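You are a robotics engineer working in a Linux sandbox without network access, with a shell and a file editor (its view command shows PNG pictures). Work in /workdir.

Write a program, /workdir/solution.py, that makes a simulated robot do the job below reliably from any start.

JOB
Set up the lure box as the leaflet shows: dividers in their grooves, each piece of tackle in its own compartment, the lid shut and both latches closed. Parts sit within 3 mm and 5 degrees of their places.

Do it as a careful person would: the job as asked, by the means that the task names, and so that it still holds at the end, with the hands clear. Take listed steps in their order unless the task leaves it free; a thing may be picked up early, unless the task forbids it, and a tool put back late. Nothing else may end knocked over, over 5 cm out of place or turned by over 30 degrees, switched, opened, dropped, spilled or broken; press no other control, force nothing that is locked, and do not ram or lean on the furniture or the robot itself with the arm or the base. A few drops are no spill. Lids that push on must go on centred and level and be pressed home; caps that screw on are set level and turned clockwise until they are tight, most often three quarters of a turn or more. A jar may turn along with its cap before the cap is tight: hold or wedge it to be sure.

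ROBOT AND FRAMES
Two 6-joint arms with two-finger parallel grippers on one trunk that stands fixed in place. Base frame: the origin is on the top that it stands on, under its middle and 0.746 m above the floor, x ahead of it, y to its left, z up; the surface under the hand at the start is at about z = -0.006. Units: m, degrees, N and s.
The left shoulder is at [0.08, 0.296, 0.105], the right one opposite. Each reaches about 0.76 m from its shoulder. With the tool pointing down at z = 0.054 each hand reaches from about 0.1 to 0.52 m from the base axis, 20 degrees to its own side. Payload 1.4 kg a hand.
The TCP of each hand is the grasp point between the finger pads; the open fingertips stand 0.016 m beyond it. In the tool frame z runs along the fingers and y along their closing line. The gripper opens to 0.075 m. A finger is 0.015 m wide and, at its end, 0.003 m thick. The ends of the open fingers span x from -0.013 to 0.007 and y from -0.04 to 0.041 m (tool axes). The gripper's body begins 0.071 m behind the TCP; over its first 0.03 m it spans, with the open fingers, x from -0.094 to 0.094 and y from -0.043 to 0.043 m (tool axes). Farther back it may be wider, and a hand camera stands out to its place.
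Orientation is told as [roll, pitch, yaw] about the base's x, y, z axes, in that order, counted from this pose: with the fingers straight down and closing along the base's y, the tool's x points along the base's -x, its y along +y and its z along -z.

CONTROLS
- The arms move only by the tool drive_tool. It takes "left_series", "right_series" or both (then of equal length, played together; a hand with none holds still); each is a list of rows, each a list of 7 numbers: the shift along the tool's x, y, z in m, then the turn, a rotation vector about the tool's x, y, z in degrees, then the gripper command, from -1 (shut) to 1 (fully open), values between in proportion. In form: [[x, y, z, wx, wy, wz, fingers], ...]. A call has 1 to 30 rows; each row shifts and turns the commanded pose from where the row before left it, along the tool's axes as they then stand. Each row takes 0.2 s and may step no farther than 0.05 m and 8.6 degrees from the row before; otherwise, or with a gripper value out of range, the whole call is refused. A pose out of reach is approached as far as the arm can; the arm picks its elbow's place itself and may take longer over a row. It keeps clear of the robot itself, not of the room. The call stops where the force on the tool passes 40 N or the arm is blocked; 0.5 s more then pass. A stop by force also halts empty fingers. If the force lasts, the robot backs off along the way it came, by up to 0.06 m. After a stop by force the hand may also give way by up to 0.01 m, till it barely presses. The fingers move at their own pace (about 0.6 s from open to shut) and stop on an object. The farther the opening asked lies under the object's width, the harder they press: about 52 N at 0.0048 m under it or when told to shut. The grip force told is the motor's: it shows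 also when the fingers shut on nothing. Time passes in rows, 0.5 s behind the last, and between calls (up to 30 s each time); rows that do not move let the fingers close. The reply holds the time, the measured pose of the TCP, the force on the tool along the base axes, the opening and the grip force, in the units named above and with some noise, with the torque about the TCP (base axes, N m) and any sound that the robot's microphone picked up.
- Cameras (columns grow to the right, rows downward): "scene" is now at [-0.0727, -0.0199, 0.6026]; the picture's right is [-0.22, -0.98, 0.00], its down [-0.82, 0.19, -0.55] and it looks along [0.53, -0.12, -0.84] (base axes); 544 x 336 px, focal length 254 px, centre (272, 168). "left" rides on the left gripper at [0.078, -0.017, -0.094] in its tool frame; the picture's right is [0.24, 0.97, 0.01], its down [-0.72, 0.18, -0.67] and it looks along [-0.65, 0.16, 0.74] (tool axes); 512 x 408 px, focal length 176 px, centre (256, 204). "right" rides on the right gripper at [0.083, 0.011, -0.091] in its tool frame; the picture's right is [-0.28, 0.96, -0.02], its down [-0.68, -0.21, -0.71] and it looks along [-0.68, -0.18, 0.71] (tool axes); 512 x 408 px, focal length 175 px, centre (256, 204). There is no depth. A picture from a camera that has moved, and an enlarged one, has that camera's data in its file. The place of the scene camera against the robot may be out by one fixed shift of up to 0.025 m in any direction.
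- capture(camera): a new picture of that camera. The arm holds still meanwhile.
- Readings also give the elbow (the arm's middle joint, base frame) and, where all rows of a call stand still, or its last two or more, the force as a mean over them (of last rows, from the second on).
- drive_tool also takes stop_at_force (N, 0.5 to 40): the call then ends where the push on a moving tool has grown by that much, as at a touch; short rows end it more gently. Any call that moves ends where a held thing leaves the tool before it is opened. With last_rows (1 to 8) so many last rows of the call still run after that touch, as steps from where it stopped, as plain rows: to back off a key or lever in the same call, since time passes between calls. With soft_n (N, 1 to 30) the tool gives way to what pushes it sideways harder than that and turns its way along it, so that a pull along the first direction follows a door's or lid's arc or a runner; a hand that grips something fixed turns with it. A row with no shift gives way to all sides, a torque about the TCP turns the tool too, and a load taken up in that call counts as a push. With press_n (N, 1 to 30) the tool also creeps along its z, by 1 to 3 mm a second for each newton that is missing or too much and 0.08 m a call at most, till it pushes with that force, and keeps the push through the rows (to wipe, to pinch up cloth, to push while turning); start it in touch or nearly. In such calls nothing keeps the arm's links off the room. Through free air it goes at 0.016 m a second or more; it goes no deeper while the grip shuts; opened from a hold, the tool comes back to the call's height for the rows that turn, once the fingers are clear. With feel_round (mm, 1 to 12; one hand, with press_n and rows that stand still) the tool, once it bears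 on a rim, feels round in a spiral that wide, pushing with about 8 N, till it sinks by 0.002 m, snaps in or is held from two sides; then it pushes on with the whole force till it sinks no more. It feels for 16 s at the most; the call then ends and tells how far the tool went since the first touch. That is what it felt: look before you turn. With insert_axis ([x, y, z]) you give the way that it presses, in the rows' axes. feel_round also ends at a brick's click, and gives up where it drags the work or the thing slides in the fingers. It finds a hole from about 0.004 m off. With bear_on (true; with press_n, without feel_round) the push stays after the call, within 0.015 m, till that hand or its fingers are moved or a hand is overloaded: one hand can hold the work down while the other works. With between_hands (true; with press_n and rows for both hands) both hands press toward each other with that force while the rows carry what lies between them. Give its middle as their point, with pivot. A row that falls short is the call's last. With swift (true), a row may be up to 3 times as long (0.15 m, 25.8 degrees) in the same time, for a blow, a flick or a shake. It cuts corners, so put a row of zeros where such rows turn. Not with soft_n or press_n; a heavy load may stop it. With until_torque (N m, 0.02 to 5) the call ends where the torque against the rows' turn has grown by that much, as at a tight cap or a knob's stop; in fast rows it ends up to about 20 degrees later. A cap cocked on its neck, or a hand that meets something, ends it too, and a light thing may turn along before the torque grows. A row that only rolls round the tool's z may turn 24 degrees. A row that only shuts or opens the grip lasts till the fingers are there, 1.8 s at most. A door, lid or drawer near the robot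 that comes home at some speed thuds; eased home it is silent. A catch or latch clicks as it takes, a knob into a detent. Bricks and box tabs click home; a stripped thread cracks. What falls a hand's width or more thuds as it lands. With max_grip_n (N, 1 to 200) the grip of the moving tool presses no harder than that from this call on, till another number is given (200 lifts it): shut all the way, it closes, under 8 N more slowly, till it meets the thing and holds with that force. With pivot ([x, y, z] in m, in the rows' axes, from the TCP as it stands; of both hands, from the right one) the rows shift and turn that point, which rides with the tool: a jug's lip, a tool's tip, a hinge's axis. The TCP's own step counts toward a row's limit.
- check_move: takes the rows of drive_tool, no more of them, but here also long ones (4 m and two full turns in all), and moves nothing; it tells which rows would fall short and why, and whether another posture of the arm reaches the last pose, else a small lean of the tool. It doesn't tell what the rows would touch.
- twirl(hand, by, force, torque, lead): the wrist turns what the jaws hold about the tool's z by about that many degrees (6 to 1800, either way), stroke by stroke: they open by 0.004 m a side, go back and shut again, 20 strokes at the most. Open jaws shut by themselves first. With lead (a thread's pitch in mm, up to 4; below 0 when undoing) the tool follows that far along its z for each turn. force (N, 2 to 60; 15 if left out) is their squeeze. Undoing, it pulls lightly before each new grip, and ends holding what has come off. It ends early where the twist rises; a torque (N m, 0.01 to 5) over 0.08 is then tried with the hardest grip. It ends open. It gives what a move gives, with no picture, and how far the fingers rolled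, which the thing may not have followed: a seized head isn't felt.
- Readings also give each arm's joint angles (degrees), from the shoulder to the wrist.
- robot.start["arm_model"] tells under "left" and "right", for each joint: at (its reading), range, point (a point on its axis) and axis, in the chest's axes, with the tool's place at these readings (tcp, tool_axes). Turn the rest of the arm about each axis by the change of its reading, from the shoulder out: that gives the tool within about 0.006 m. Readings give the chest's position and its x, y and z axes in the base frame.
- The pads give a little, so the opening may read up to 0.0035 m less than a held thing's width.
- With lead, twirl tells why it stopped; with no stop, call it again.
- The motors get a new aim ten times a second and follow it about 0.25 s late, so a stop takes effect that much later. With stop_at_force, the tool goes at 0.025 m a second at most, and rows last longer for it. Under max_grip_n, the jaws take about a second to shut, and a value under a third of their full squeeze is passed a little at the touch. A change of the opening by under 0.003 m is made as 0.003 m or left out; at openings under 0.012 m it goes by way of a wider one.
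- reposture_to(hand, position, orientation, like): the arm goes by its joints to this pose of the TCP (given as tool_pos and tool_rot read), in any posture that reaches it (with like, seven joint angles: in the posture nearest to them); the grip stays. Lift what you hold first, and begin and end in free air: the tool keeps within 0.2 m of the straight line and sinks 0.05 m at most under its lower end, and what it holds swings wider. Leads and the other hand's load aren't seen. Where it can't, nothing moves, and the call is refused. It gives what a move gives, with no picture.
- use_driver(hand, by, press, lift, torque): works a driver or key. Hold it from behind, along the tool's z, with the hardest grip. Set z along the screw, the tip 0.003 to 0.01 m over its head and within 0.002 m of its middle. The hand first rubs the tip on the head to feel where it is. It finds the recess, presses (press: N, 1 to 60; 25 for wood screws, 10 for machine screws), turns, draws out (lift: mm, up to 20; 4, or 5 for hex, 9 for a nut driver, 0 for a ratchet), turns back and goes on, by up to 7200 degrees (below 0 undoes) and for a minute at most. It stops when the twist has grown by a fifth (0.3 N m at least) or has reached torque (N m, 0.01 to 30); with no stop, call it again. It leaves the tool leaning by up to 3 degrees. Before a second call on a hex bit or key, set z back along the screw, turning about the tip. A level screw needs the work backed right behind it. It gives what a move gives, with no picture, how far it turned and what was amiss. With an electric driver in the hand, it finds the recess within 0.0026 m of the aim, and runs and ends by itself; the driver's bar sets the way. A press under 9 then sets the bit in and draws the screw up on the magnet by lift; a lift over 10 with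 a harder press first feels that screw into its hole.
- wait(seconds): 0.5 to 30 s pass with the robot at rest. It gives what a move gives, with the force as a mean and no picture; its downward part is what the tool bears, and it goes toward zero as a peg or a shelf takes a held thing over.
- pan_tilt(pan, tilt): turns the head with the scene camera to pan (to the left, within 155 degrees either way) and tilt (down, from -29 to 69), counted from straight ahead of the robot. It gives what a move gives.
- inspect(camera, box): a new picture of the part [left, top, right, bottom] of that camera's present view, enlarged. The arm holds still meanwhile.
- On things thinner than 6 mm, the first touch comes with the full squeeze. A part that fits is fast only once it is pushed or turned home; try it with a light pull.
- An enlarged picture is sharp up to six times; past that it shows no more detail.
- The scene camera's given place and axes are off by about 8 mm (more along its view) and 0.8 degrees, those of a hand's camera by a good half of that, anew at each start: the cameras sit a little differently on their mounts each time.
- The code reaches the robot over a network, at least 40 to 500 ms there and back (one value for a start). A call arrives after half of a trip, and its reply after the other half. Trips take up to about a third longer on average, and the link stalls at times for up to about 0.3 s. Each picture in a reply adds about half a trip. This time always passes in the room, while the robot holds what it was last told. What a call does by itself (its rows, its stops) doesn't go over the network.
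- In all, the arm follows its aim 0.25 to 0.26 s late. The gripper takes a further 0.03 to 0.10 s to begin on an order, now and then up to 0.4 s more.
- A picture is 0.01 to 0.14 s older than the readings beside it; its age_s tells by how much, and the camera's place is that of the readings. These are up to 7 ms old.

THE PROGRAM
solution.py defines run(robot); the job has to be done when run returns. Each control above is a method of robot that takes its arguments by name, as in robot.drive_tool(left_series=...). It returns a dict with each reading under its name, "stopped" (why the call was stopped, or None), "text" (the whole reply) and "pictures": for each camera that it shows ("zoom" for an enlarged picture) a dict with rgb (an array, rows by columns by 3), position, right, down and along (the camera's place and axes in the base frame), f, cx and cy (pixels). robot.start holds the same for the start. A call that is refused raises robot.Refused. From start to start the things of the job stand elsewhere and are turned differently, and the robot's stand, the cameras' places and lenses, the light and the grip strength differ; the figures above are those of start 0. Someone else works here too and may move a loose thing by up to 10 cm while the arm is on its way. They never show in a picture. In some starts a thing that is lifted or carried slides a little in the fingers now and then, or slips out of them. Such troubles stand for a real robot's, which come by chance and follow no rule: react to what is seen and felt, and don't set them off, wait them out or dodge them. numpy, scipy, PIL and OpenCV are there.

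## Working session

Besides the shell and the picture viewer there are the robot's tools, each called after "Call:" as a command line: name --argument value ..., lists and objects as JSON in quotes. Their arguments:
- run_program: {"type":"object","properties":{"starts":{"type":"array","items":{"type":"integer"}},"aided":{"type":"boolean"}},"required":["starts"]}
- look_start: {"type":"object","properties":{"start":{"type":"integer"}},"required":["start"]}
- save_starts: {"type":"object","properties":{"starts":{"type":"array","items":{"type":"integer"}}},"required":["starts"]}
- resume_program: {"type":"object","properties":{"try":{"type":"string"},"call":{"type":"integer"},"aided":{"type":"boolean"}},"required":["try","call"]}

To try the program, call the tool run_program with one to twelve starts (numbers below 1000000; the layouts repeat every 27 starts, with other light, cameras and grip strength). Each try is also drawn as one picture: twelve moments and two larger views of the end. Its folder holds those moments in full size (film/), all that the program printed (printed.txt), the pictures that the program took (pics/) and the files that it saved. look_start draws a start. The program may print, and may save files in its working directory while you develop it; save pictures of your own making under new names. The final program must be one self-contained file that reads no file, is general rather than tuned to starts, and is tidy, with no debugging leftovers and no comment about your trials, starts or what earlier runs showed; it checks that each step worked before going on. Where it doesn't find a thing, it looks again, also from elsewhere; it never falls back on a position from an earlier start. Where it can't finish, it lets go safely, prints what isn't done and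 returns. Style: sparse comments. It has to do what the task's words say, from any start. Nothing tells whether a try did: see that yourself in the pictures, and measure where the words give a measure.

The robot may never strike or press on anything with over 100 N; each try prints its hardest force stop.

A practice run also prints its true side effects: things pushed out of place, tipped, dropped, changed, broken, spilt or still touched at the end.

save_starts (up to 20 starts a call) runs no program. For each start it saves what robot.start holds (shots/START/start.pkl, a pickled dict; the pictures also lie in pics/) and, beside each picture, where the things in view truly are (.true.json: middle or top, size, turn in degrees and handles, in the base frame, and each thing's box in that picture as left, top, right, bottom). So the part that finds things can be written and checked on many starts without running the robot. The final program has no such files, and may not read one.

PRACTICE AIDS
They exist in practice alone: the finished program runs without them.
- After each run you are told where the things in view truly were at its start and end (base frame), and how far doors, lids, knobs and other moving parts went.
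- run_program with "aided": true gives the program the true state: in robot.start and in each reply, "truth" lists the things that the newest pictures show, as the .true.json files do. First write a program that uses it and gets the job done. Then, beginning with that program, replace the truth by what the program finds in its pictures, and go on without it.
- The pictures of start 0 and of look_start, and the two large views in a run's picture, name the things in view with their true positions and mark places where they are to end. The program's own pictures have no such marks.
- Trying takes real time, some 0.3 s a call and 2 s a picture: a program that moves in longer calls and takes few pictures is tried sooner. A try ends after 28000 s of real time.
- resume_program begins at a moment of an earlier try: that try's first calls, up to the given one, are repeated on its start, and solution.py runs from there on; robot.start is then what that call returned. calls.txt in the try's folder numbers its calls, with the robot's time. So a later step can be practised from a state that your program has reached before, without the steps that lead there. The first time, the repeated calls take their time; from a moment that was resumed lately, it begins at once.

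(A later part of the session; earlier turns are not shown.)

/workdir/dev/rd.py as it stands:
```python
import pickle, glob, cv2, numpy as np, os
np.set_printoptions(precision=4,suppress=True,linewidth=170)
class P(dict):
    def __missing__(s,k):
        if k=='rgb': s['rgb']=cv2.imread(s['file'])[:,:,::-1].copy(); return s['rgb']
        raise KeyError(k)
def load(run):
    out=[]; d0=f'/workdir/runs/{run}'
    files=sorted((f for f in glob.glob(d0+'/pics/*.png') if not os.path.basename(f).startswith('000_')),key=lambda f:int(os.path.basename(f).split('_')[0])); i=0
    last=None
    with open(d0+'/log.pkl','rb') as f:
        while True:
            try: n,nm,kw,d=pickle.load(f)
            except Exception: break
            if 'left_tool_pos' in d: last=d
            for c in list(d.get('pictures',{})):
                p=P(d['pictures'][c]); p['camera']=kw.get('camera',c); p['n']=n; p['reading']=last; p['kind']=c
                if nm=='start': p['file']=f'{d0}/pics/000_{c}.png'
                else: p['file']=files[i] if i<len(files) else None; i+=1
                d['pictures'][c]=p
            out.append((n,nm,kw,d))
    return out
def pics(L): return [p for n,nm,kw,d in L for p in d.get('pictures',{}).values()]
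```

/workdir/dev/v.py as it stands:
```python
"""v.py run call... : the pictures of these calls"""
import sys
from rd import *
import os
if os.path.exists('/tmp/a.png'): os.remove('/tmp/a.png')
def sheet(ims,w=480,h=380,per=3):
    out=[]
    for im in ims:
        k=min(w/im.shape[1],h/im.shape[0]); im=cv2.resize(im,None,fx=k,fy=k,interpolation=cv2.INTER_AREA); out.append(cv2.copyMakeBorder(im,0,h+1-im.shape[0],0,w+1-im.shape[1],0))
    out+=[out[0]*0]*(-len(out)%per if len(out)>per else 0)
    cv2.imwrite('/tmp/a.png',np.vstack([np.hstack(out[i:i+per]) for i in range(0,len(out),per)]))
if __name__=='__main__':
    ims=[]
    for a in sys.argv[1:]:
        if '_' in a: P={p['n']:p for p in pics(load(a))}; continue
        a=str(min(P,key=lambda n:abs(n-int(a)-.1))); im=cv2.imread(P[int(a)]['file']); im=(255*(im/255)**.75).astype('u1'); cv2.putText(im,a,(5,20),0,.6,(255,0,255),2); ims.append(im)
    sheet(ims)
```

```bash
cd /workdir && cat dev/p8_job.py
```

```text
# ---------------------------------------------------------------- the job

class Job:
    def __init__(self, robot):
        self.rig = Rig(robot)
        self.scene, self.known, self.arms = Scene(self.rig), self.rig.known, self.rig.arms
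        self.overview, self.just_found, self.homes, self.fitted, self.begun = None, False, {}, {}, set()
        self.held, self.hold, self.origin, self.offset, self.stray = None, None, None, pose(), None

    # moving about

    def go(self, arm, goal):
        """Moves through free air to a tool pose or to joint angles."""
        if arm.adrift:
            self.travel(arm, arm.parked)
            arm.anchor()
        self.travel(arm, goal if np.ndim(goal) == 1 else arm.solve(goal, -1))

    def travel(self, arm, q):
        load = moved(inv(grasp(self.held, pose(), self.hold)), self.held.balls) if self.held and self.hold.arm is arm else None
        for _ in range(6):
            space = self.scene.space(arm, max(arm.width, arm.opening), load, dip=-0.017)
            if space.gaps(arm.q)[0] < 0:
                arm.glide(shifted(arm.T, 0.03 * unit(UP - arm.T[:3, 2])))
            way = None if q is None else space.route(arm.q, q, 0.028) or space.route(arm.q, q, 0.012, arm.trail)
            if way is None:
                break
            stopped = arm.follow(way[1:], 0.04 if load is None else 0.03, rest=3)
            log('go', arm.side, q.round(), len(way), stopped)
            if not stopped:
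                arm.trail = (arm.trail + way)[-60:]
                return
            if stopped != BARRED:
                raise Trouble('the %s arm was stopped: %s' % (arm.side, stopped))
        if way is None and q is not None and q is not arm.parked:
            arm.shunned.append(q)
        raise Trouble('there is no free way for the %s arm' % arm.side)

    def raise_arms(self):
        for arm in self.arms.values():
            T, turn = arm.T, rz(arm.q[0])
            lifts = [arm.solve(pose(T[:3, 3] + 0.05 * UP, turn @ ry(-a) @ turn.T @ T[:3, :3])) for a in (0, 10, 20, 30)]
            arm.follow([q for q in lifts if q is not None][:1] + [np.r_[arm.q[0], RAISED], arm.parked])
        return True

    def park(self, but=None):
        for arm in self.arms.values():
            if arm is not but and np.abs(arm.q - arm.parked).max() > 5:
                self.go(arm, arm.parked)

    def use(self, arm):
        self.park(but=arm)
        if not arm.calibrated:
            self.calibrate(arm)

    # looking about

    def face(self, point, turn=0.0, tilt=58.0):
        return self.rig.turn_head(deg(np.arctan2(point[1], point[0] + 0.16)) + turn, tilt)

    def box_outline(self, scale=1.1):
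        return corners(block(self.scene.B, -scale * BOX * [1, 1, 0], scale * BOX))

    def find_box(self):
        """Looks for the box with the head; once it is known, near where it was. Returns the view of it."""
        scene, views, first = self.scene, [], self.overview is None
        before = scene.B
        self.park()
        for turn in (0, -40, 40, -80, 80) if first else (0, -25, 25):
            views.append(self.rig.turn_head(turn - 15, 52) if first else self.face(before[:3, 3], turn))
            rough = scene.find_box(views, [0.25, 0, 0], 0.9) if first else scene.find_box(views, before[:3, 3], 0.2)
            if rough is None:
                continue
            view = self.face(rough[:3, 3])
            again = scene.find_box([view], rough[:3, 3], 0.35 if first else 0.2)
            T = rough if again is None else again
            self.known.reset_box(T if first or T[:3, 0] @ before[:3, 0] > 0 else T @ pose(R=rz(180)))
            near = self.rig.close_up(view, self.box_outline(1.2))
            if not first:
                self.sight_lid(near)
            if self.known.learn_box(near, scene.bands, 0.02, 0.3) > 0.3:
                view.T, self.just_found = self.known.camera(view), not first
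                return view
            self.known.reset_box(before)
        raise Trouble('the lure box is not to be seen')

    def survey(self):
        scene, views = self.scene, [self.find_box()]
        self.overview = self.rig.close_up(views[0], ring(0.5, 0) + scene.B[:3, 3], 9)
        views += [self.face(scene.B[:3, 3], 45, 55), self.face(scene.B[:3, 3], 0, 35)]
        if not scene.find_furniture(views):
            scene.find_furniture(views + [self.face(scene.B[:3, 3], -35, 40)])
        self.face(scene.B[:3, 3])
        glances = self.calibrate(self.arms['right'])
        self.overview.T = self.known.camera(self.overview)
        self.locate(scene.tackle + ['rack'], [self.overview])
        for view in glances:
            if scene.rack is None:
                view.T = self.known.camera(view)
                scene.find_rack([view], scene.B[:3, 3], 0.65)
        return True

    def viewpoints(self, arm, points, count, share=0.85):
        """Joint settings from which the hand's camera sees these points."""
        rng, space, mount = np.random.default_rng(0), self.scene.space(arm, OPEN), self.known.hand_camera(arm.side)
        view, middle, found = View(self.rig.lenses[arm.side], arm.T @ mount), points.mean(0), []
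        for part in arm.parts()[:6]:
            view.hide(part)
        screens = [lid_block(self.scene.B, self.scene.lid)] * (self.scene.lid > 0) + FRAME
        for room, far in itertools.product((0.035, 0.02), np.maximum(np.linspace(0.14, 0.5, 15000), 0.27)):
            eye = middle + rng.uniform([-far, -far, far / 2], [far, far, far / 2 + 0.16])
            R = rot(rng.normal(size=3) * [0.45, 0.45, 0]) @ rz(rng.uniform(0, 360)) @ DOWN
            view.T = pose(eye, R @ mount[:3, :3])
            if R[2, 2] < -0.55 and view.shows(view.project(points), 5).mean() >= share:
                q = arm.solve(view.T @ inv(mount), 5)
                if q is not None and not behind(middle[None], eye, screens)[0] and space.clearance(q) > room:
                    found.append(q)
            if len(found) >= (count if far < 0.28 else count / 3):
                break
        return found

    def calibrate(self, arm):
        """Looks at the box from many sides, which tells the errors of the arm's joints and of its camera. Returns the views."""
        options, before, bands = self.viewpoints(arm, self.box_outline(), 60), copy.deepcopy(self.known), self.scene.bands
        glances, views, fits = [], [], []
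        for _ in range(min(14, len(options))):
            spread = [min([norm((q - view.q) * [1, 1.5, 1.5, 1, 1, 0.4]) for view in views] or [-norm(q - arm.q)]) for q in options]
            try:
                self.go(arm, options.pop(int(np.argmax(spread))))
            except Trouble:
                continue
            glances.append(self.rig.wide(arm.side))
            views.append(self.rig.close_up(glances[-1], self.box_outline(1.12 if any(fits) else 1.35)))
            fits.append(self.known.learn_next(views[-1], bands, np.count_nonzero(fits)))
            if np.count_nonzero(fits) == 8:
                break
        log('cal', np.array(fits))
        # A first view that fits the wrong edges spoils the others, so other orders are tried too.
        for first in (2, 4, 6) * any(fit < 0.47 for fit in fits):
            other, again = copy.deepcopy(before), []
            for view in views[first:] + views[:first]:
                again.append(other.learn_next(view, bands, np.count_nonzero(again)))
            log('cal', np.array(again))
            if sum(again) > sum(fits):
                self.known.x, self.known.cov, fits = other.x, other.cov, again
        if np.count_nonzero(fits) < 4:
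            if arm.side == 'left':
                self.rig.able.remove(arm)
            raise Trouble('the %s hand gets no good view of the box' % arm.side)
        arm.calibrated = True
        return glances

    def look_over(self):
        """A fine view of the table with the arms out of the way; the last such view while something is held."""
        if not self.held:
            self.park()
            self.overview = self.rig.close_up(self.face(self.scene.B[:3, 3]), ring(0.5, 0) + self.scene.B[:3, 3], 4)
            self.scene.refresh(self.overview)
        return self.overview

    def look_into_box(self):
        scene, arm = self.scene, self.arms['right']
        self.use(arm)
        points = apply(scene.B, lattice(np.linspace(-0.13, 0.13, 6), [-0.07, 0, 0.07], [0.025]))
        self.go(arm, min(self.viewpoints(arm, points, 40, 1.0) or [arm.q],
                         key=lambda q: norm((arm.tool(q) @ self.known.mount[arm.side])[:3, 3] - scene.B[:3, 3] - 0.27 * UP)))
        wide = self.rig.wide(arm.side)
        if not self.sight_box(wide):
            self.find_box()
            raise Trouble('the box is not where it was')
        return wide

    def look_around(self, centre):
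        """Views of the table from the head, then from a hand for what the head has not seen, beginning near centre."""
        yield self.rig.close_up(self.face(centre), ring(0.17, 0) + centre, 2)
        self.park()
        P = lattice(np.arange(-0.05, 0.8, 0.04), np.arange(-1, 0.45, 0.04), [self.scene.z + 0.015])
        box = [block(self.scene.B, BOX * [-1, -1, 0], BOX), lid_block(self.scene.B, self.scene.lid)]
        P = P[self.scene.open_to(P, 0.015, box) & (norm(P - ARM_BASE['right'], axis=1) < 0.8) & (norm(P - self.scene.B[:3, 3], axis=1) < 0.7)]

        def unseen(view, radius):
            return P[behind(P, view.T[:3, 3], box) | ~view.shows(view.project(P[:, None] + ring(radius, 0, 6))).all(1)]

        for turn in (-45, 40, 0):
            view = self.rig.close_up(self.face(self.scene.B[:3, 3], turn, 60), P, 4)
            yield view
            P = unseen(view, 0.03) if turn else P
        for _ in range(8):
            crowd = (norm(P[:, None] - P, axis=2) < 0.1).sum(1)
            target = P[np.argmax(np.minimum(crowd, 12) * np.exp(-norm(P - centre, axis=1) / 0.25))] if len(P) else centre
            for arm in self.rig.able:
                options = self.viewpoints(arm, ring(0.1, 0) + target, 12)
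                if options:
                    self.use(arm)
                    self.go(arm, min(options, key=lambda q: norm((arm.tool(q) @ self.known.mount[arm.side])[:2, 3] - target[:2])))
                    view = self.rig.close_up(self.rig.wide(arm.side), ring(0.25, 0) + target, 4)
                    yield view
                    P = unseen(view, 0.02)
                    break
            P = P[norm(P - target, axis=1) > 0.05]

    def locate(self, things, views=()):
        """Finds pieces of tackle, or the 'rack', anywhere on the table; first those that might pass for others.

        The head looks on for as long as a find is in doubt.
        """
        scene, missing = self.scene, sorted(things, key=lambda t: getattr(t, 'mark', None) not in ('pink', 'orange'))
        last, best = scene.rack if missing == ['rack'] else missing[0].T, dict.fromkeys(missing, 0)
        for k, view in enumerate(itertools.chain(views, self.look_around((scene.B if last is None else last)[:3, 3])), -len(views)):
            for t in missing:
                best[t] = (scene.find_rack([view], scene.B[:3, 3], 0.65) if t == 'rack' else
                           scene.find_tackle(t, [view], scene.B[:3, 3], 0.8, best[t] + 0.05)) or best[t]
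            missing = [t for t in missing if best[t] <= getattr(t, 'good', 0) * (k < 3)]
            view.layers.clear()
            if not missing:
                break
        self.face(scene.B[:3, 3])
        return not missing

    def sight_box(self, view, hidden=()):
        """Follows the box, which slides easily. Just after the head has found it, fainter edges will do."""
        seen, known, bands = view.without(hidden), self.known, self.scene.bands
        least, self.just_found = 0.3 if self.just_found else 0.4, False
        known.loosen_box(0.001, 0.4)
        bumped = copy.deepcopy(known)
        bumped.loosen_box(0.006, 2.5)
        before = self.scene.B  #D
        far = bumped.learn_box(seen, bands, 0.015)
        near = known.learn_box(seen, bands, 0.004, max(least, far - 0.04))
        if far > 0.4 and near <= max(least, far - 0.04):
            known.x, known.cov = bumped.x, bumped.cov
        log('box', view.camera, near, far, local(before, self.scene.B))
        view.T = seen.T
        return near > least or far > 0.4

    def sight_lid(self, view):
        """Tells a shut lid from an open one by the edges that fit better."""
        opened, shut = (self.known.learn_box(view, bands, 0.015, np.inf) for bands in (box_bands, shut_box_bands))
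        log('lid', opened, shut)
        self.scene.lid = 0.0 if shut > opened else LID_OPEN

    # taking and placing

    def take(self, thing, hold):
        """Closes the fingers on the thing, unless a closer look shows it in its place. Returns whether they did."""
        arm = hold.arm
        self.use(arm)
        arm.opening = opening = min(OPEN, thing.width + (thing.slack if thing.seat is None else thing.play))
        self.go(arm, shifted(grasp(thing, self.scene.where(thing), hold), hold.out))
        thing.failed += (hold,)
        G, share = self.aim_at(thing, hold), 0.85
        if thing.done:
            return False
        if thing.T is not None:
            arm.glide(shifted(G, 0.6 * hold.out), rest=3)
            G, share = self.aim_at(thing, hold), 0.5
        stopped, thing.looks = arm.glide(shifted(G, share * hold.out), G, step=0.008), 0
        miss = np.inf if stopped or apart(arm.T, G) > 0.009 else arm.settle(G, 0.001, 3)
        if miss < 0.005:
            arm.set_fingers(0, thing.squeeze)
        log('gripped', stopped, miss, arm.width * 1000, self.rig.reply[arm.side + '_wrist_force'])
        by_the_tip = isinstance(thing, Bait) and arm.width < thing.width - 0.003 - 0.001 * len(thing.failed)
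        if by_the_tip or not arm.has(thing):
            arm.set_fingers(opening)
            arm.glide(shifted(G, hold.out))
            arm.adrift |= miss > 0.005
            raise Trouble('the fingers did not get hold of the %s' % thing.name)
        self.offset, thing.failed = offset_in(arm.T, G), ()
        return True

    def aim_at(self, thing, hold):
        """Returns the tool's pose for the hold after a look at the thing, provided that the hold still suits it."""
        before, boxed = self.scene.where(thing), thing.seat is not None
        self.sight(thing, hold.arm)
        T = self.scene.where(thing)
        again = rated(thing, T, hold, grip_space(self.scene, thing, hold.arm, boxed), boxed)
        log('take', thing.name, hold.merit, hold.arm.side, hold[2:6], again and again.merit, 'moved', local(before, T), check(self, thing, T))
        if apart(before, T) > 0.015:
            thing.failed = thing.failed[:-1]
        if not thing.done and (again is None or again.merit < min(hold.merit - 2, 6) or apart(before, T) > 0.015):
            raise Trouble('the %s is not where it was' % thing.name)
        return grasp(thing, T, hold)

    def sight(self, thing, arm):
        """Measures a thing below the hand."""
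< truncated lines 288-460 >
..., arm.T)[:3] @ self.scene.B[:3, :3] * 1000)
        self.let_go(thing, hold)
        thing.seat = thing.place
        self.sight(thing, arm)

    def set_in(self, thing, hold):
        """Lowers the held thing into its place in the box."""
        scene, arm, gripped = self.scene, hold.arm, self.offset
        nudges = [[0.0012 * s * (not y), y * s] for y in (0.002, 0, 0.004, 0.0065) for s in (1, -1)] * isinstance(thing, Divider)
        for nudge in [[0, 0], [0, 0]] + nudges:
            if norm(gap(arm.T, shifted(grasp(thing, scene.B @ thing.place, hold), hold.out))[:3]) > 0.012:
                self.bring(thing, hold, scene.B @ thing.place)
            if self.sight_held(thing, hold, True):
                P = self.tool_for(thing, hold, scene.B @ pose([*nudge, 0]) @ thing.place)
                if self.lower(arm, P) and arm.has(thing):
                    return self.leave(thing, hold, P)
                arm.glide(shifted(P, hold.out), rest=2)
                self.keep(thing, arm)
                self.offset = gripped if nudges and apart(gripped, self.offset) < 0.01 else self.offset
        if not nudges:
            self.put_aside(thing, hold)
        raise Trouble('the %s does not go into its place' % thing.name)

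    def move_on(self, thing, legs, stop):
        """Takes the thing to its place in the box, or to a stop on the table."""
        _, first, last = legs[0]
        if self.held is not thing:
            if not self.take(thing, first):
                return
            if stop is None and thing in self.scene.tackle and thing.seat is not None and apart(thing.seat, thing.place) < 0.012:
                P = self.tool_for(thing, first, self.scene.B @ thing.place)
                first.arm.glide(shifted(P, 0.004 * UP), step=0.004)
                return self.leave(thing, first, P)
            self.lift(thing, first)
        if stop is None:
            self.set_in(thing, last)
        else:
            self.set_down(thing, last, stop)

    def ends(self, thing):
        """The holds on a thing where it is, and those at its place."""
        scene = self.scene
        firsts = [self.hold] if self.held is thing else holds(scene, thing, scene.where(thing), thing.seat is not None)
        return firsts, holds(scene, thing, scene.B @ thing.place, True)

    def clear_away(self, thing, lane=()):
        """Lays a piece that is in the way on a bare place. Till it is back on the table, it counts as astray."""
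        _, legs, stop = stopover(self.scene, thing, *self.ends(thing), self.scene.free_spots(self.overview, lane))
        self.stray = thing if legs or self.held else None
        if not legs:
            raise Trouble('the %s is in the way' % thing.name)
        self.move_on(thing, legs, stop)

    def slide(self, body, goals, worth, spared=None):
        """Slides the box or the rack over the table, first clearing its way. Returns whether a slide was to be had."""
        scene, view = self.scene, self.look_over()
        movable = [t for t in scene.tackle if t is not spared and t.T is not None and top(holds(scene, t, t.T, False)) > 3]
        plan = best_slide(scene, body, goals, worth, view, movable)
        if plan is None:
            log('NO SLIDE', body)
            return False
        log('SLIDE', body, plan.merit, local(scene.pose_of(body), plan.goal), plan.hold[2:6], plan.hold.merit, [t.name for t in plan.in_the_way])
        self.homes.setdefault(body, scene.pose_of(body))
        lane = [around(moved(T, OUTLINES[body])) for T in between(scene.pose_of(body), plan.goal, 4)]
        for thing in plan.in_the_way:
            self.clear_away(thing, lane)
        handle, hold, arm = plan.handle, plan.hold, plan.hold.arm
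        self.take(handle, hold)
        grip = inv(scene.pose_of(body)) @ grasp(handle, scene.where(handle), hold)
        arm.glide(*[T @ grip for T in between(scene.pose_of(body), plan.goal, 12)[1:]], step=0.005, rest=2)
        log('slid', local(plan.goal @ grip, arm.T), self.rig.reply[arm.side + '_wrist_force'])
        T = arm.T @ inv(grip)
        T = pose([*T[:2, 3], scene.z], rz(yaw_of(T)))
        if body == 'box':
            self.known.move_box(T)
            self.known.loosen_box(0.005, 3)
            self.rig.able = list(self.arms.values())
        else:
            scene.rack = T
        self.let_go(handle, hold)
        self.sight(handle, arm)
        log('after', local(plan.goal, scene.pose_of(body)))
        return True

    def begin(self, stroke, styles, opening, skip):
        """Brings an arm to the start of a stroke. Returns the arm and the stroke's poses."""
        found = strokes(self.scene, stroke, styles, opening, skip)
        if not found:
            raise Trouble('no arm reaches it')
        _, arm, style = found[0]
        log('stroke', stroke.__name__, found[0].merit, arm.side, style)
        self.use(arm)
        arm.opening = opening
        for _ in range(3):
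            self.go(arm, stroke(self.scene.B, *style)[0])
            if not self.sight_box(self.rig.wide(arm.side)):
                self.find_box()
            poses = stroke(self.scene.B, *style)
            if norm(gap(arm.T, poses[0])[:3]) < 0.012:
                return arm, poses
        raise Trouble('the box does not stay put')

    # the steps

    def fit_divider(self, groove):
        scene, d = self.scene, self.fitted.get(groove)
        if d is None or d.slot is not None:
            if scene.rack is None and not self.locate(['rack']):
                raise Trouble('the dividers are not to be seen')
            place = pose([*groove, FLOOR])
            lasts = holds(scene, Divider(0), scene.B @ place, True)
            d = max(scene.racked, key=lambda d: top(pairs(d, holds(scene, d, scene.where(d), False), lasts)))
            self.fitted[groove], d.place = d, place
        return self.stow(d)

    def stow(self, thing):
        """Brings a thing one step nearer to its place. Returns whether it is there."""
        scene = self.scene
        self.begun.add(thing)
        if thing.done:
            return True
        stray, self.stray = self.stray, None
        if stray and stray.T is None:
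            if self.held or stray.seat is not None or self.recover(stray) and stray.T is None:
                self.look_over()
                self.clear_away(stray)
            return False
        if self.held is not thing and scene.where(thing) is None and not self.recover(thing):
            raise Trouble('the %s is not to be seen' % thing.name)
        firsts, lasts = self.ends(thing)
        legs, stop = pairs(thing, firsts, lasts), None
        merit = top(legs)
        log('plan', thing.name, top(firsts), top(lasts), merit)
        if merit < 5 and thing in scene.tackle and firsts and lasts:
            before, spots = thing.T, scene.free_spots(self.look_over())
            if thing.T is not before:
                return False
            staged = stopover(scene, thing, firsts, lasts, spots)
            log('stopover', staged[0], staged[1] and staged[2][:3, 3])
            if staged[0] > merit + 2:
                merit, legs, stop = staged
        if merit < (2 if thing.slot is None else 6) and not self.held and self.make_room(thing, firsts, lasts, merit):
            return False
        if not legs:
            raise Trouble('the %s is out of reach' % thing.name)
        self.move_on(thing, legs, stop)
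        return thing.done

    def make_room(self, thing, firsts, lasts, merit):
        """Slides the rack or the box so that the thing and its place come within reach."""
        scene = self.scene
        if thing.slot is not None:
            bodies = ['rack', 'box'] if top(firsts) < top([hold for hold in lasts if hold.arm.side == 'right']) else ['box', 'rack']

            def ease(there):
                lasts = holds(there, thing, there.B @ thing.place, True)
                return np.mean([max(-2, top(lasts and pairs(d, holds(there, d, there.where(d), False, styles_of(lasts, 20)), lasts)))
                                for d in {scene.racked[0], scene.racked[-1]}])
        else:
            bodies, boxed, bare = ['box', 'rack'], thing.seat is not None, scene.supposing('rack', None)
            asides = [(shifted(scene.B, way), 1) for way in ring(0.06, 0, 8)] + [(shifted(scene.B, [9, 9, 0]), 3)]
            styles = list(itertools.product(self.rig.able, TILTS[:3], [0], [0]) if boxed else dict.fromkeys(
                style for T, count in asides for style in styles_of(holds(bare.supposing('box', T), thing, scene.where(thing), False), count)))

            def ease(there):
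                found = {hold.arm: hold.merit for hold in reversed(styles and holds(there, thing, there.where(thing), boxed, styles))}
                return max([min(first, top(holds(there, thing, there.B @ thing.place, True, [(arm, tilt, 0, 0) for tilt in TILTS[:3]])))
                            for arm, first in found.items()], default=-np.inf)

        def worth(there, least=max(merit, ease(scene) - 2, 0) + 3):
            gained = ease(there)
            return gained if gained > least else -np.inf

        return any(self.slide(body, poses_around(scene.pose_of(body), 0.15, 0.025, range(-45, 46, 15)), worth, thing) for body in bodies)

    def put_back(self, body):
        """Slides the box or the rack back to about where it stood; the box so that its latches can be reached."""
        scene, worth = self.scene, latch_room if body == 'box' else lambda there: 10
        home = self.homes.get(body, scene.pose_of(body))

        def near(T, shift, turn):
            return norm(gap(T, home)[:2]) < shift and abs(gap(T, home)[5]) < rad(turn)

        back = near(scene.pose_of(body), 0.04, 23)
        if back and worth(scene) > 2:
            return True
        goals = [(cost, T) for cost, T in poses_around(home, 0.028, 0.014, (-16, 0, 16)) if near(T, 0.032, 20)]
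        if self.slide(body, goals, worth):
            return False
        if not back:
            raise Trouble('the way back is not free')
        return True

    def check_seats(self, things):
        """Looks at these things in the box once more."""
        wide = self.look_into_box()
        for thing in things:
            thing.looks = 0
            thing.done = self.sight_seat(thing, wide, 0.0022) > thing.fair and thing.done
        return True

    def shut_lid(self):
        scene = self.scene
        arm, poses = self.begin(lid_stroke, lid_styles(), CAGE, ['lid', *LATCHES])
        arm.glide(*poses[1:], step=0.008, rest=5)
        view = self.rig.wide(arm.side)
        self.known.loosen_box(0.004, 1.5)
        self.sight_lid(view)
        if scene.lid or not self.sight_box(view):
            self.find_box()
        return scene.lid == 0

    def close_latch(self, x, presses):
        scene = self.scene
        if scene.latches[x] > 14:
            arm, poses = self.begin(latch_stroke, latch_styles(x), 0, ['lid', x])
            arm.glide(poses[1], step=0.006)
            arm.settle(poses[1], 0.001, 2)
            arm.glide(*poses[2:], step=0.004)
        else:
            arm, poses = self.begin(pinch_stroke, pinch_styles(x), PINCH, ['lid', x])
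            self.pinch(arm, *poses, next(presses))
        wide = self.rig.wide(arm.side)
        if not self.sight_box(wide):
            wide = self.find_box()
        near = self.rig.close_up(wide, [[*apply(scene.B, [x, -0.098, 0.035]), 0.04]])
        return scene.sight_latch(x, near) and scene.latches[x] < 4

    def pinch(self, arm, above, on_lid, press):
        """Bears on the lid with one finger, so that the box stays put, and snaps the latch home with the other."""
        out = gap(on_lid, above)[:3]
        arm.glide(shifted(on_lid, 0.17 * out), step=0.005)
        arm.settle(shifted(on_lid, 0.11 * out), 0.001, 2)
        stopped = arm.press(on_lid, bearing(self.scene.B, on_lid), -press * UP)
        log('press', press, local(on_lid, arm.T), self.rig.reply[arm.side + '_wrist_force'])
        self.rig.sounds.clear()
        for opening in [] if stopped else np.arange(PINCH - 0.008, 0.02, -0.004):
            arm.set_fingers(opening, 45)
            log('pinch', arm.width, self.rig.reply[arm.side + '_grip_force'], self.rig.reply[arm.side + '_wrist_force'])
            if any('click' in sound for sound in self.rig.sounds):
                break
        here = arm.T
        arm.press(here, UP, np.zeros(3))
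        arm.glide(shifted(here, out - 0.003 * self.scene.B[:3, 1]), step=0.005)

    def persist(self, step, *arguments):
        """Repeats a step till it reports success. It gives up sooner where the same trouble keeps coming."""
        troubles = ['it does not come right']
        for _ in range(18):
            try:
                if step(*arguments):
                    return
            except Trouble as trouble:
                log('TROUBLE', trouble)
                troubles.append(str(trouble))
                if troubles[-9:] == troubles[-1:] * 9:
                    break
        raise Trouble(troubles[-1])

    def can_do_without(self, step):
        """Whether the job goes on after this step has failed, as nothing is missing from the box for it."""
        return step in (self.stow, self.check_seats, self.put_back) and all(
            t.seat is not None and norm(gap(t.seat, t.place)[:3]) < 0.02 for t in self.begun)

    def withdraw(self):
        """Returns what is still held to where it was taken from, or else to a bare place, and moves the hands clear."""
        if self.held:
            T, spots = self.origin, self.scene.free_spots(self.overview)[0]
            self.origin = pose(min(spots, key=lambda p: norm(p - T[:3, 3]), default=T[:3, 3]), T[:3, :3])
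            self.set_down(self.held, self.hold, T)
        self.park()
        return True

    def checking(self, what, things):
        yield 'check ' + what, self.check_seats, things
        for thing in things:
            if thing.seat is not None and not thing.done:
                yield 'set the %s straight' % thing.name, self.stow, thing

    def tidying(self):
        yield 'put the box back', self.put_back, 'box'
        yield 'put the divider block back', self.put_back, 'rack'

    def steps(self):
        yield 'raise the arms', self.raise_arms
        yield 'find the box and the parts', self.survey
        for k, groove in enumerate(GROOVES, 1):
            yield 'fit divider %d' % k, self.fit_divider, groove
        yield from self.checking('the dividers', self.scene.dividers)
        for thing in self.scene.tackle:
            yield 'stow the ' + thing.name, self.stow, thing
        yield from self.tidying()
        yield from self.checking('the filled box', self.scene.dividers + self.scene.tackle)
        yield from self.tidying()
        yield 'shut the lid', self.shut_lid
        for side, x in zip(('left', 'right'), LATCHES):
            yield 'close the %s latch' % side, self.close_latch, x, itertools.chain((18, 25), itertools.repeat(31))
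```

```bash
cd /workdir && sed -n 285,463p dev/p8_job.py
```

```text
    def sight(self, thing, arm):
        """Measures a thing below the hand."""
        scene, T, wide = self.scene, self.scene.where(thing), self.rig.wide(arm.side)
        if thing.slot is not None:
            scene.refresh(wide)
            if not scene.sight_rack([wide]):
                self.locate(['rack'], [wide])
                raise Trouble('the dividers are not where they were')
            return
        if isinstance(thing, Handle):
            if not self.sight_box(wide):
                self.find_box()
            return
        if thing.seat is not None:
            self.sight_box(wide)
            if self.sight_seat(thing, wide) <= thing.fair:
                thing.seat = None
                raise Trouble('the %s is not where it was' % thing.name)
            return
        scene.refresh(wide, but=thing)
        near = self.rig.close_up(wide, moved(T, thing.balls + [0, 0, 0, 0.02]))
        seen, quality = scene.fit_lying(thing, [near], T)
        log('sight', quality)
        if quality < thing.good and (scene.find_tackle(thing, [near], T[:3, 3], 0.04, quality) or
                                     scene.find_tackle(thing, [wide], T[:3, 3], 0.15, quality + 0.1)):
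            return
        if quality > thing.fair:
            thing.T = scene.fit_depth(thing, near, seen, quality)
        else:
            scene.tell_apart(thing, near)
            self.locate([thing])
            raise Trouble('the %s is not where it was' % thing.name)

    def lift(self, thing, hold):
        G = grasp(thing, self.scene.where(thing), hold)
        self.held, self.hold, self.origin = thing, hold, self.scene.where(thing)
        thing.T = thing.seat = thing.slot = None
        hold.arm.glide(shifted(G, hold.out))
        self.keep(thing, hold.arm)

    def keep(self, thing, arm):
        """Makes sure that the thing is still in the hand."""
        if arm.width < 0.0006:
            log('LOST', thing.name, arm.width, self.rig.reply['text'][-300:])
            self.held = None
            raise Trouble('the %s slipped from the fingers' % thing.name)

    def put_aside(self, thing, hold):
        """Sets the held thing down on the table, to be taken anew."""
        scene, boxed = self.scene, self.scene.in_box(self.origin)
        _, legs, stop = stopover(scene, thing, *self.ends(thing), scene.free_spots(self.overview)) if boxed else (0, [[hold]], self.origin)
        if legs:
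            self.set_down(thing, legs[0][-1], stop)

    def recover(self, thing):
        """Looks for a thing that has got lost, in the box and then on the table. Returns whether it was found."""
        wide, scene, thing.seat = self.look_into_box(), self.scene, thing.place
        if thing in scene.tackle:
            thing.seat = inv(scene.B) @ scene.find_in_box(thing, self.rig.close_up(wide, self.box_outline(1), 4))
        if self.sight_seat(thing, wide) > thing.good:
            return True
        thing.seat, thing.done = None, False
        if thing in scene.tackle and not self.locate([thing]):
            # It may have been taken for another piece.
            loose = [t for t in scene.tackle if t.seat is None]
            for t in loose:
                t.T = None
            self.locate([thing], [self.look_over()])
            self.locate(loose, [self.overview])
        return thing.T is not None

    def bring(self, thing, hold, T):
        """Carries the held thing to just above the pose T."""
        try:
            self.go(hold.arm, shifted(grasp(thing, T, hold), hold.out))
        finally:
            self.keep(thing, hold.arm)

    def sight_held(self, thing, hold, over_box):
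        """Measures how the thing sits in the fingers, and the box if it is below. Returns False if the box has gone."""
        arm, G = hold.arm, grasp(thing, pose(), hold)
        before = arm.T @ self.offset @ inv(G)
        near, load = moved(before, thing.balls + [0, 0, 0, 0.015]), [thing.solid(before)]
        wide = self.rig.wide(arm.side)
        if over_box and not self.sight_box(wide, load):
            self.find_box()
            return False
        views = [self.rig.close_up(wide, near)]
        if over_box:
            views.append(self.rig.close_up(self.rig.wide('scene'), np.vstack([near[:, :3], self.box_outline()]), 2))
            if not self.sight_box(views[1], load):
                views.pop()
        T, quality = self.scene.fit_held(thing, views, before, arm.T @ pose(PAD))
        log('held', quality, local(before, T), check(self, thing, T))
        if quality > thing.fair:
            self.offset = inv(arm.T) @ T @ G
        if thing in self.scene.tackle and abs(rotvec(self.offset[:3, :3])[1]) > rad(9):
            turned = min((hold._replace(tilt=tilt) for tilt in TILTS), key=lambda h: norm(gap(arm.T, grasp(thing, T, h))[3:]))
            if turned.tilt != hold.tilt:
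                self.hold, self.offset = turned, inv(arm.T) @ grasp(thing, T, turned)
                raise Trouble('the %s has turned in the fingers' % thing.name)
        return True

    def sight_seat(self, thing, wide, within=0.0017):
        """Measures a thing in the box; looks at it that agree are averaged. Returns how well its outline fits."""
        scene, before = self.scene, self.scene.where(thing)
        near = self.rig.close_up(wide, moved(before, thing.balls + [0, 0, 0, 0.015]))
        if isinstance(thing, Divider):
            T, quality = scene.outline(thing, [near], before, [0.001, 0.0005, 0.002, 0.01, 0.01, 0.02])
        else:
            T, quality = scene.fit_lying(thing, [near], before)
        log('seat', thing.name, quality, local(scene.B @ thing.place, T), check(self, thing, T))
        if quality > thing.fair:
            thing.looks = min(thing.looks, 2) * (apart(before, T) < 0.0045) + 1
            thing.seat = inv(scene.B) @ nudged(before, gap(before, T) / thing.looks)
            miss = gap(thing.place, thing.seat)
            thing.done = norm(miss[:2]) < within and miss[2] < 0.004 and norm(miss[3:]) < rad(3)
        return quality

    def let_go(self, thing, hold, slack=0.007):
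        arm, self.held = hold.arm, None
        arm.set_fingers(thing.width + slack)
        arm.glide(shifted(arm.T, 0.8 * hold.out), rest=2)

    def tool_for(self, thing, hold, T):
        """The tool's pose that has the held thing at T."""
        return grasp(thing, T, hold) @ inv(self.offset)

    def set_down(self, thing, hold, T):
        self.bring(thing, hold, T)
        self.sight_held(thing, hold, False)
        arm, P, G = hold.arm, self.tool_for(thing, hold, T), grasp(thing, T, hold)
        q = arm.solve(P, 0)
        if q is None or min(grip_space(self.scene, thing, arm, False).gaps(q)) < 0.002:
            P = pose(apply(P, PAD) + 0.015 * norm(gap(P, G)[3:]) * UP, G[:3, :3]) @ pose(-PAD)
        if arm.glide(shifted(P, 0.01 * UP), shifted(P, -0.0015 * UP), step=0.005, rest=3) or gap(P, arm.T)[2] > 0.007:
            arm.glide(shifted(P, hold.out))
            self.scene.avoided.append(drum(T, 0.01, 0, 0.01))
            raise Trouble('the %s does not come down onto the table' % thing.name)
        if gap(P, arm.T)[2] > 0.002:
            arm.settle(P, 0.002, 1)
        self.let_go(thing, hold, thing.slack)
        thing.T = T

    def lower(self, arm, P):
        """Comes down to just above the pose P. Returns whether nothing was in the way."""
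        arm.settle(shifted(P, 0.044 * UP), 0.0006, 6)
        log('hover', gap(P, arm.T)[:3] @ self.scene.B[:3, :3] * 1000)
        for height, step in ((0.031, 0.004), (0.014, 0.006), (0.003, 0.004)):
            goal = shifted(P, height * UP)
            stopped = arm.glide(goal, step=step)
            log('down', height, stopped, gap(goal, arm.T)[:3] @ self.scene.B[:3, :3] * 1000, self.rig.reply[arm.side + '_wrist_force'])
            if not stopped and 0.003 < gap(goal, arm.T)[2] < 0.006:
                arm.settle(goal, 0.002, 1)
            if stopped or gap(goal, arm.T)[2] > 0.0035:
                return False
        return True

    def leave(self, thing, hold, P):
        """Sets the thing on the box's floor at the tool pose P, lets go and checks how it sits."""
        arm = hold.arm
        if isinstance(thing, Divider):
            for depth in (0.006, 0.012, 0.02):
                stopped = arm.glide(shifted(P, -depth * UP), step=0.004)
                log('home', gap(P, arm.T)[:3] @ self.scene.B[:3, :3] * 1000, self.rig.reply[arm.side + '_wrist_force'])
                if stopped or gap(P, arm.T)[2] < 0.0018:
                    break
            arm.glide(P, step=0.003)
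        else:
            arm.settle(shifted(P, 0.0015 * UP), 0.0007, 6)
            log('near', gap(P, arm.T)[:3] @ self.scene.B[:3, :3] * 1000)
            for _ in range(3):
                if gap(P, arm.T)[2] > 0.0007:
                    arm.settle(P, 0, 1)
        log('set', gap(P, arm.T)[:3] @ self.scene.B[:3, :3] * 1000)
        self.let_go(thing, hold)
        thing.seat = thing.place
        self.sight(thing, arm)
```

```bash
cd /workdir && sed -n 238,262p runs/062_start500/out.txt | cut -c1-240; python3 dev/v.py 062_start500 334 341 345 348 350 352
```

```text
323 569 go right [ -6.  15. 104.  26.  -4.  -5.] 2 None
325 569 held 0.482 [-3.6  0.1  0.3  0.  -0.   0. ] 
328 580 plan swivel tub 14.000 13.550 16.260
329 582 go right [-5. 34. 71. 61. -1. -5.] 2 None
331 582 sight 0.591
331 582 take swivel tub 13.550 right (-15, 0, 0, 0) 13.550 moved [ 7.2 -0.9 -0.2  0.   0.   0. ] 
334 585 sight 0.564
334 585 take swivel tub 13.550 right (-15, 0, 0, 0) 13.550 moved [-0.2 -0.  -0.1  0.   0.   0. ] 
337 593 gripped None 0.001 30.600 [-0.2, 0.9, 2.0]
338 597 STOPPED stopped in row 11 (right hand): the held thing left the tool; the commanded pose is now the measured one
338 597 LOST swivel tub 0.000 ght joints allow a turn about the tool's z of: [120.0, -110.0]
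chest position: [-0.0001, 0.0, 0.1051]
chest axes: [[1.0, 0.0, 0.0], [0.0, 1.0, 0.0], [0.0, 0.0, 1.0]]
head pan, tilt: [-13.9, 58.0]
stopped in row 11 (right hand): the held thing left the tool; the commanded pose is now the measured one
338 597 TROUBLE the swivel tub slipped from the fingers
339 604 go right [-125.    0.   65.   75.    0.    0.] 2 None
342 613 go right [ 42.  23.  71.  75.  29. -85.] 2 None
343 613 box right 0.602 0.599 [ 0.8 -0.1  0.   0.   0.  -0.1]
348 613 seat swivel tub -0.008 [-4.3 -0.6 -0.   0.   0.  -0. ] 
352 617 found swivel tub [ 0.496 -0.305 -0.002] 0.000 0.650 0.200
354 627 go right [-125.    0.   65.   75.    0.    0.] 2 None
360 629 found swivel tub [ 0.498 -0.31  -0.002] 0.000 0.529 0.213
366 633 found swivel tub [ 0.491 -0.302 -0.002] 0.000 0.665 0.220
372 637 found swivel tub [ 0.493 -0.303 -0.002] 0.000 0.626 0.237
```

View /tmp/a.png

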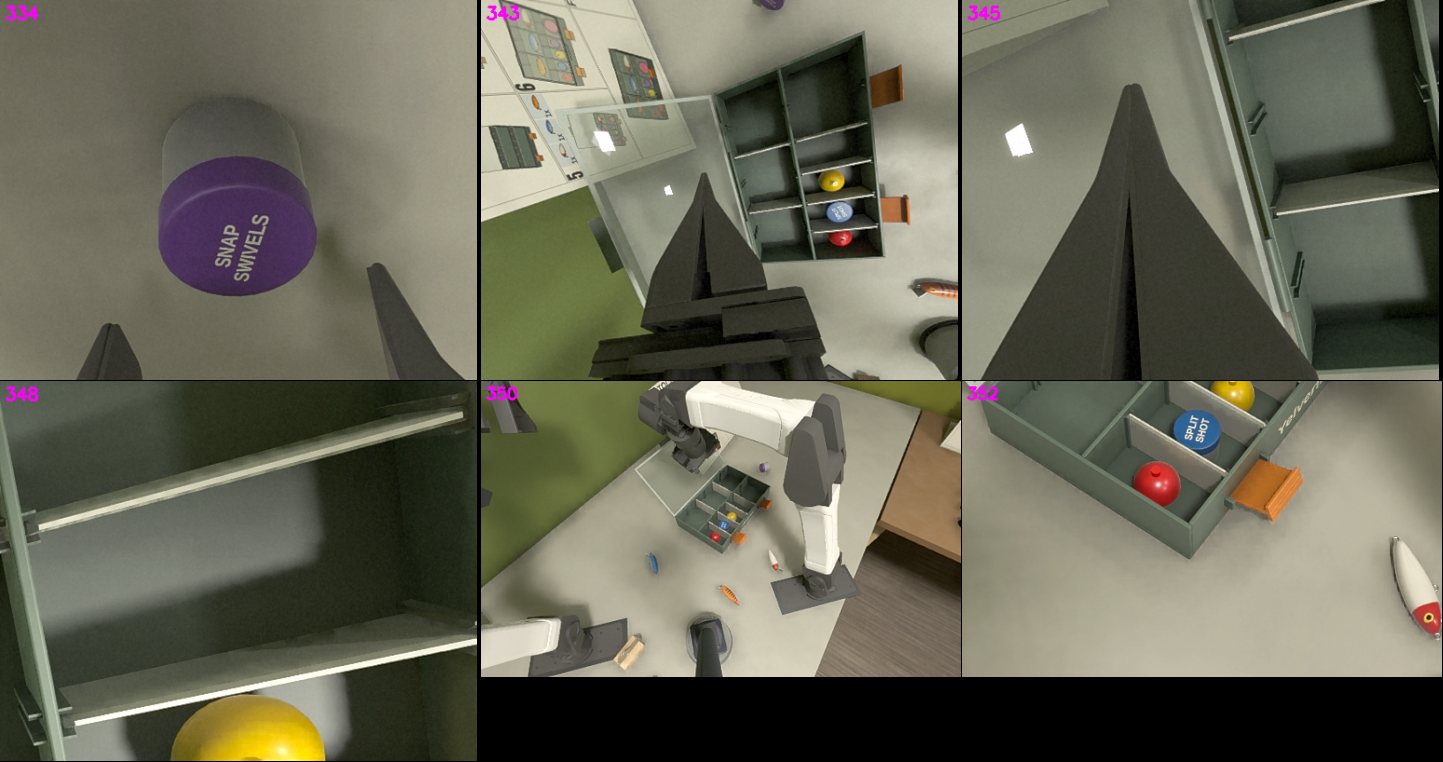

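```bash
cd /workdir && grep -n "gripped\|held\|seat \|set \|sight " runs/062_start500/out.txt | awk -F: '$1>255' | cut -c1-160 | awk 'NR<8 || /gripped|held|seat|set /' | head -60
```

```text
257:348 613 seat swivel tub -0.008 [-4.3 -0.6 -0.   0.   0.  -0. ] 
287:463 786 sight 0.090
304:539 878 sight 0.065
314:567 910 sight 0.114
332:643 1002 sight 0.189
335:646 1006 sight 0.227
339:650 1014 gripped None 0.001 30.600 [0.1, -0.8, 2.1]
343:657 1024 held 0.247 [ 0.4  0.8 -2.9  0.  -0.  -0. ] 
350:670 1042 held 0.096 [ 1.8  0.7 -0.3  0.   0.   0. ] 
359:684 1062 held 0.125 [-1.8 -1.1 -1.2 -0.  -0.  -0. ] 
365:714 1133 set [-1.62  -0.327  0.579]
367:718 1137 seat swivel tub 0.414 [-4.9  0.7 -0.   0.   0.   0. ] 
372:724 1156 seat swivel tub 0.121 [-6.3  0.7 -0.   0.   0.   0. ] 
376:731 1163 seat swivel tub 0.190 [-4.5 -0.8 -0.   0.   0.   0. ] 
434:974 1497 seat swivel tub 0.195 [-5.5 -0.7 -0.   0.   0.   0. ] 
486:1218 1837 seat swivel tub 0.187 [-4.8 -0.3  0.   0.   0.  -0. ] 
546:1462 2181 seat swivel tub 0.206 [-4.5 -0.7 -0.   0.   0.   0. ] 
604:1705 2516 seat swivel tub 0.184 [-4.3 -0.6 -0.   0.   0.   0. ] 
661:1941 2838 seat swivel tub 0.189 [-4.5 -0.7 -0.   0.   0.   0. ] 
718:2185 3181 seat swivel tub 0.203 [-3.4 -0.7 -0.   0.   0.   0. ] 
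772:2427 3512 seat swivel tub 0.197 [-4.5 -0.7 -0.   0.   0.  -0. ] 
832:2662 3828 seat swivel tub 0.186 [-4.5 -0.4  0.   0.   0.  -0. ] 
```

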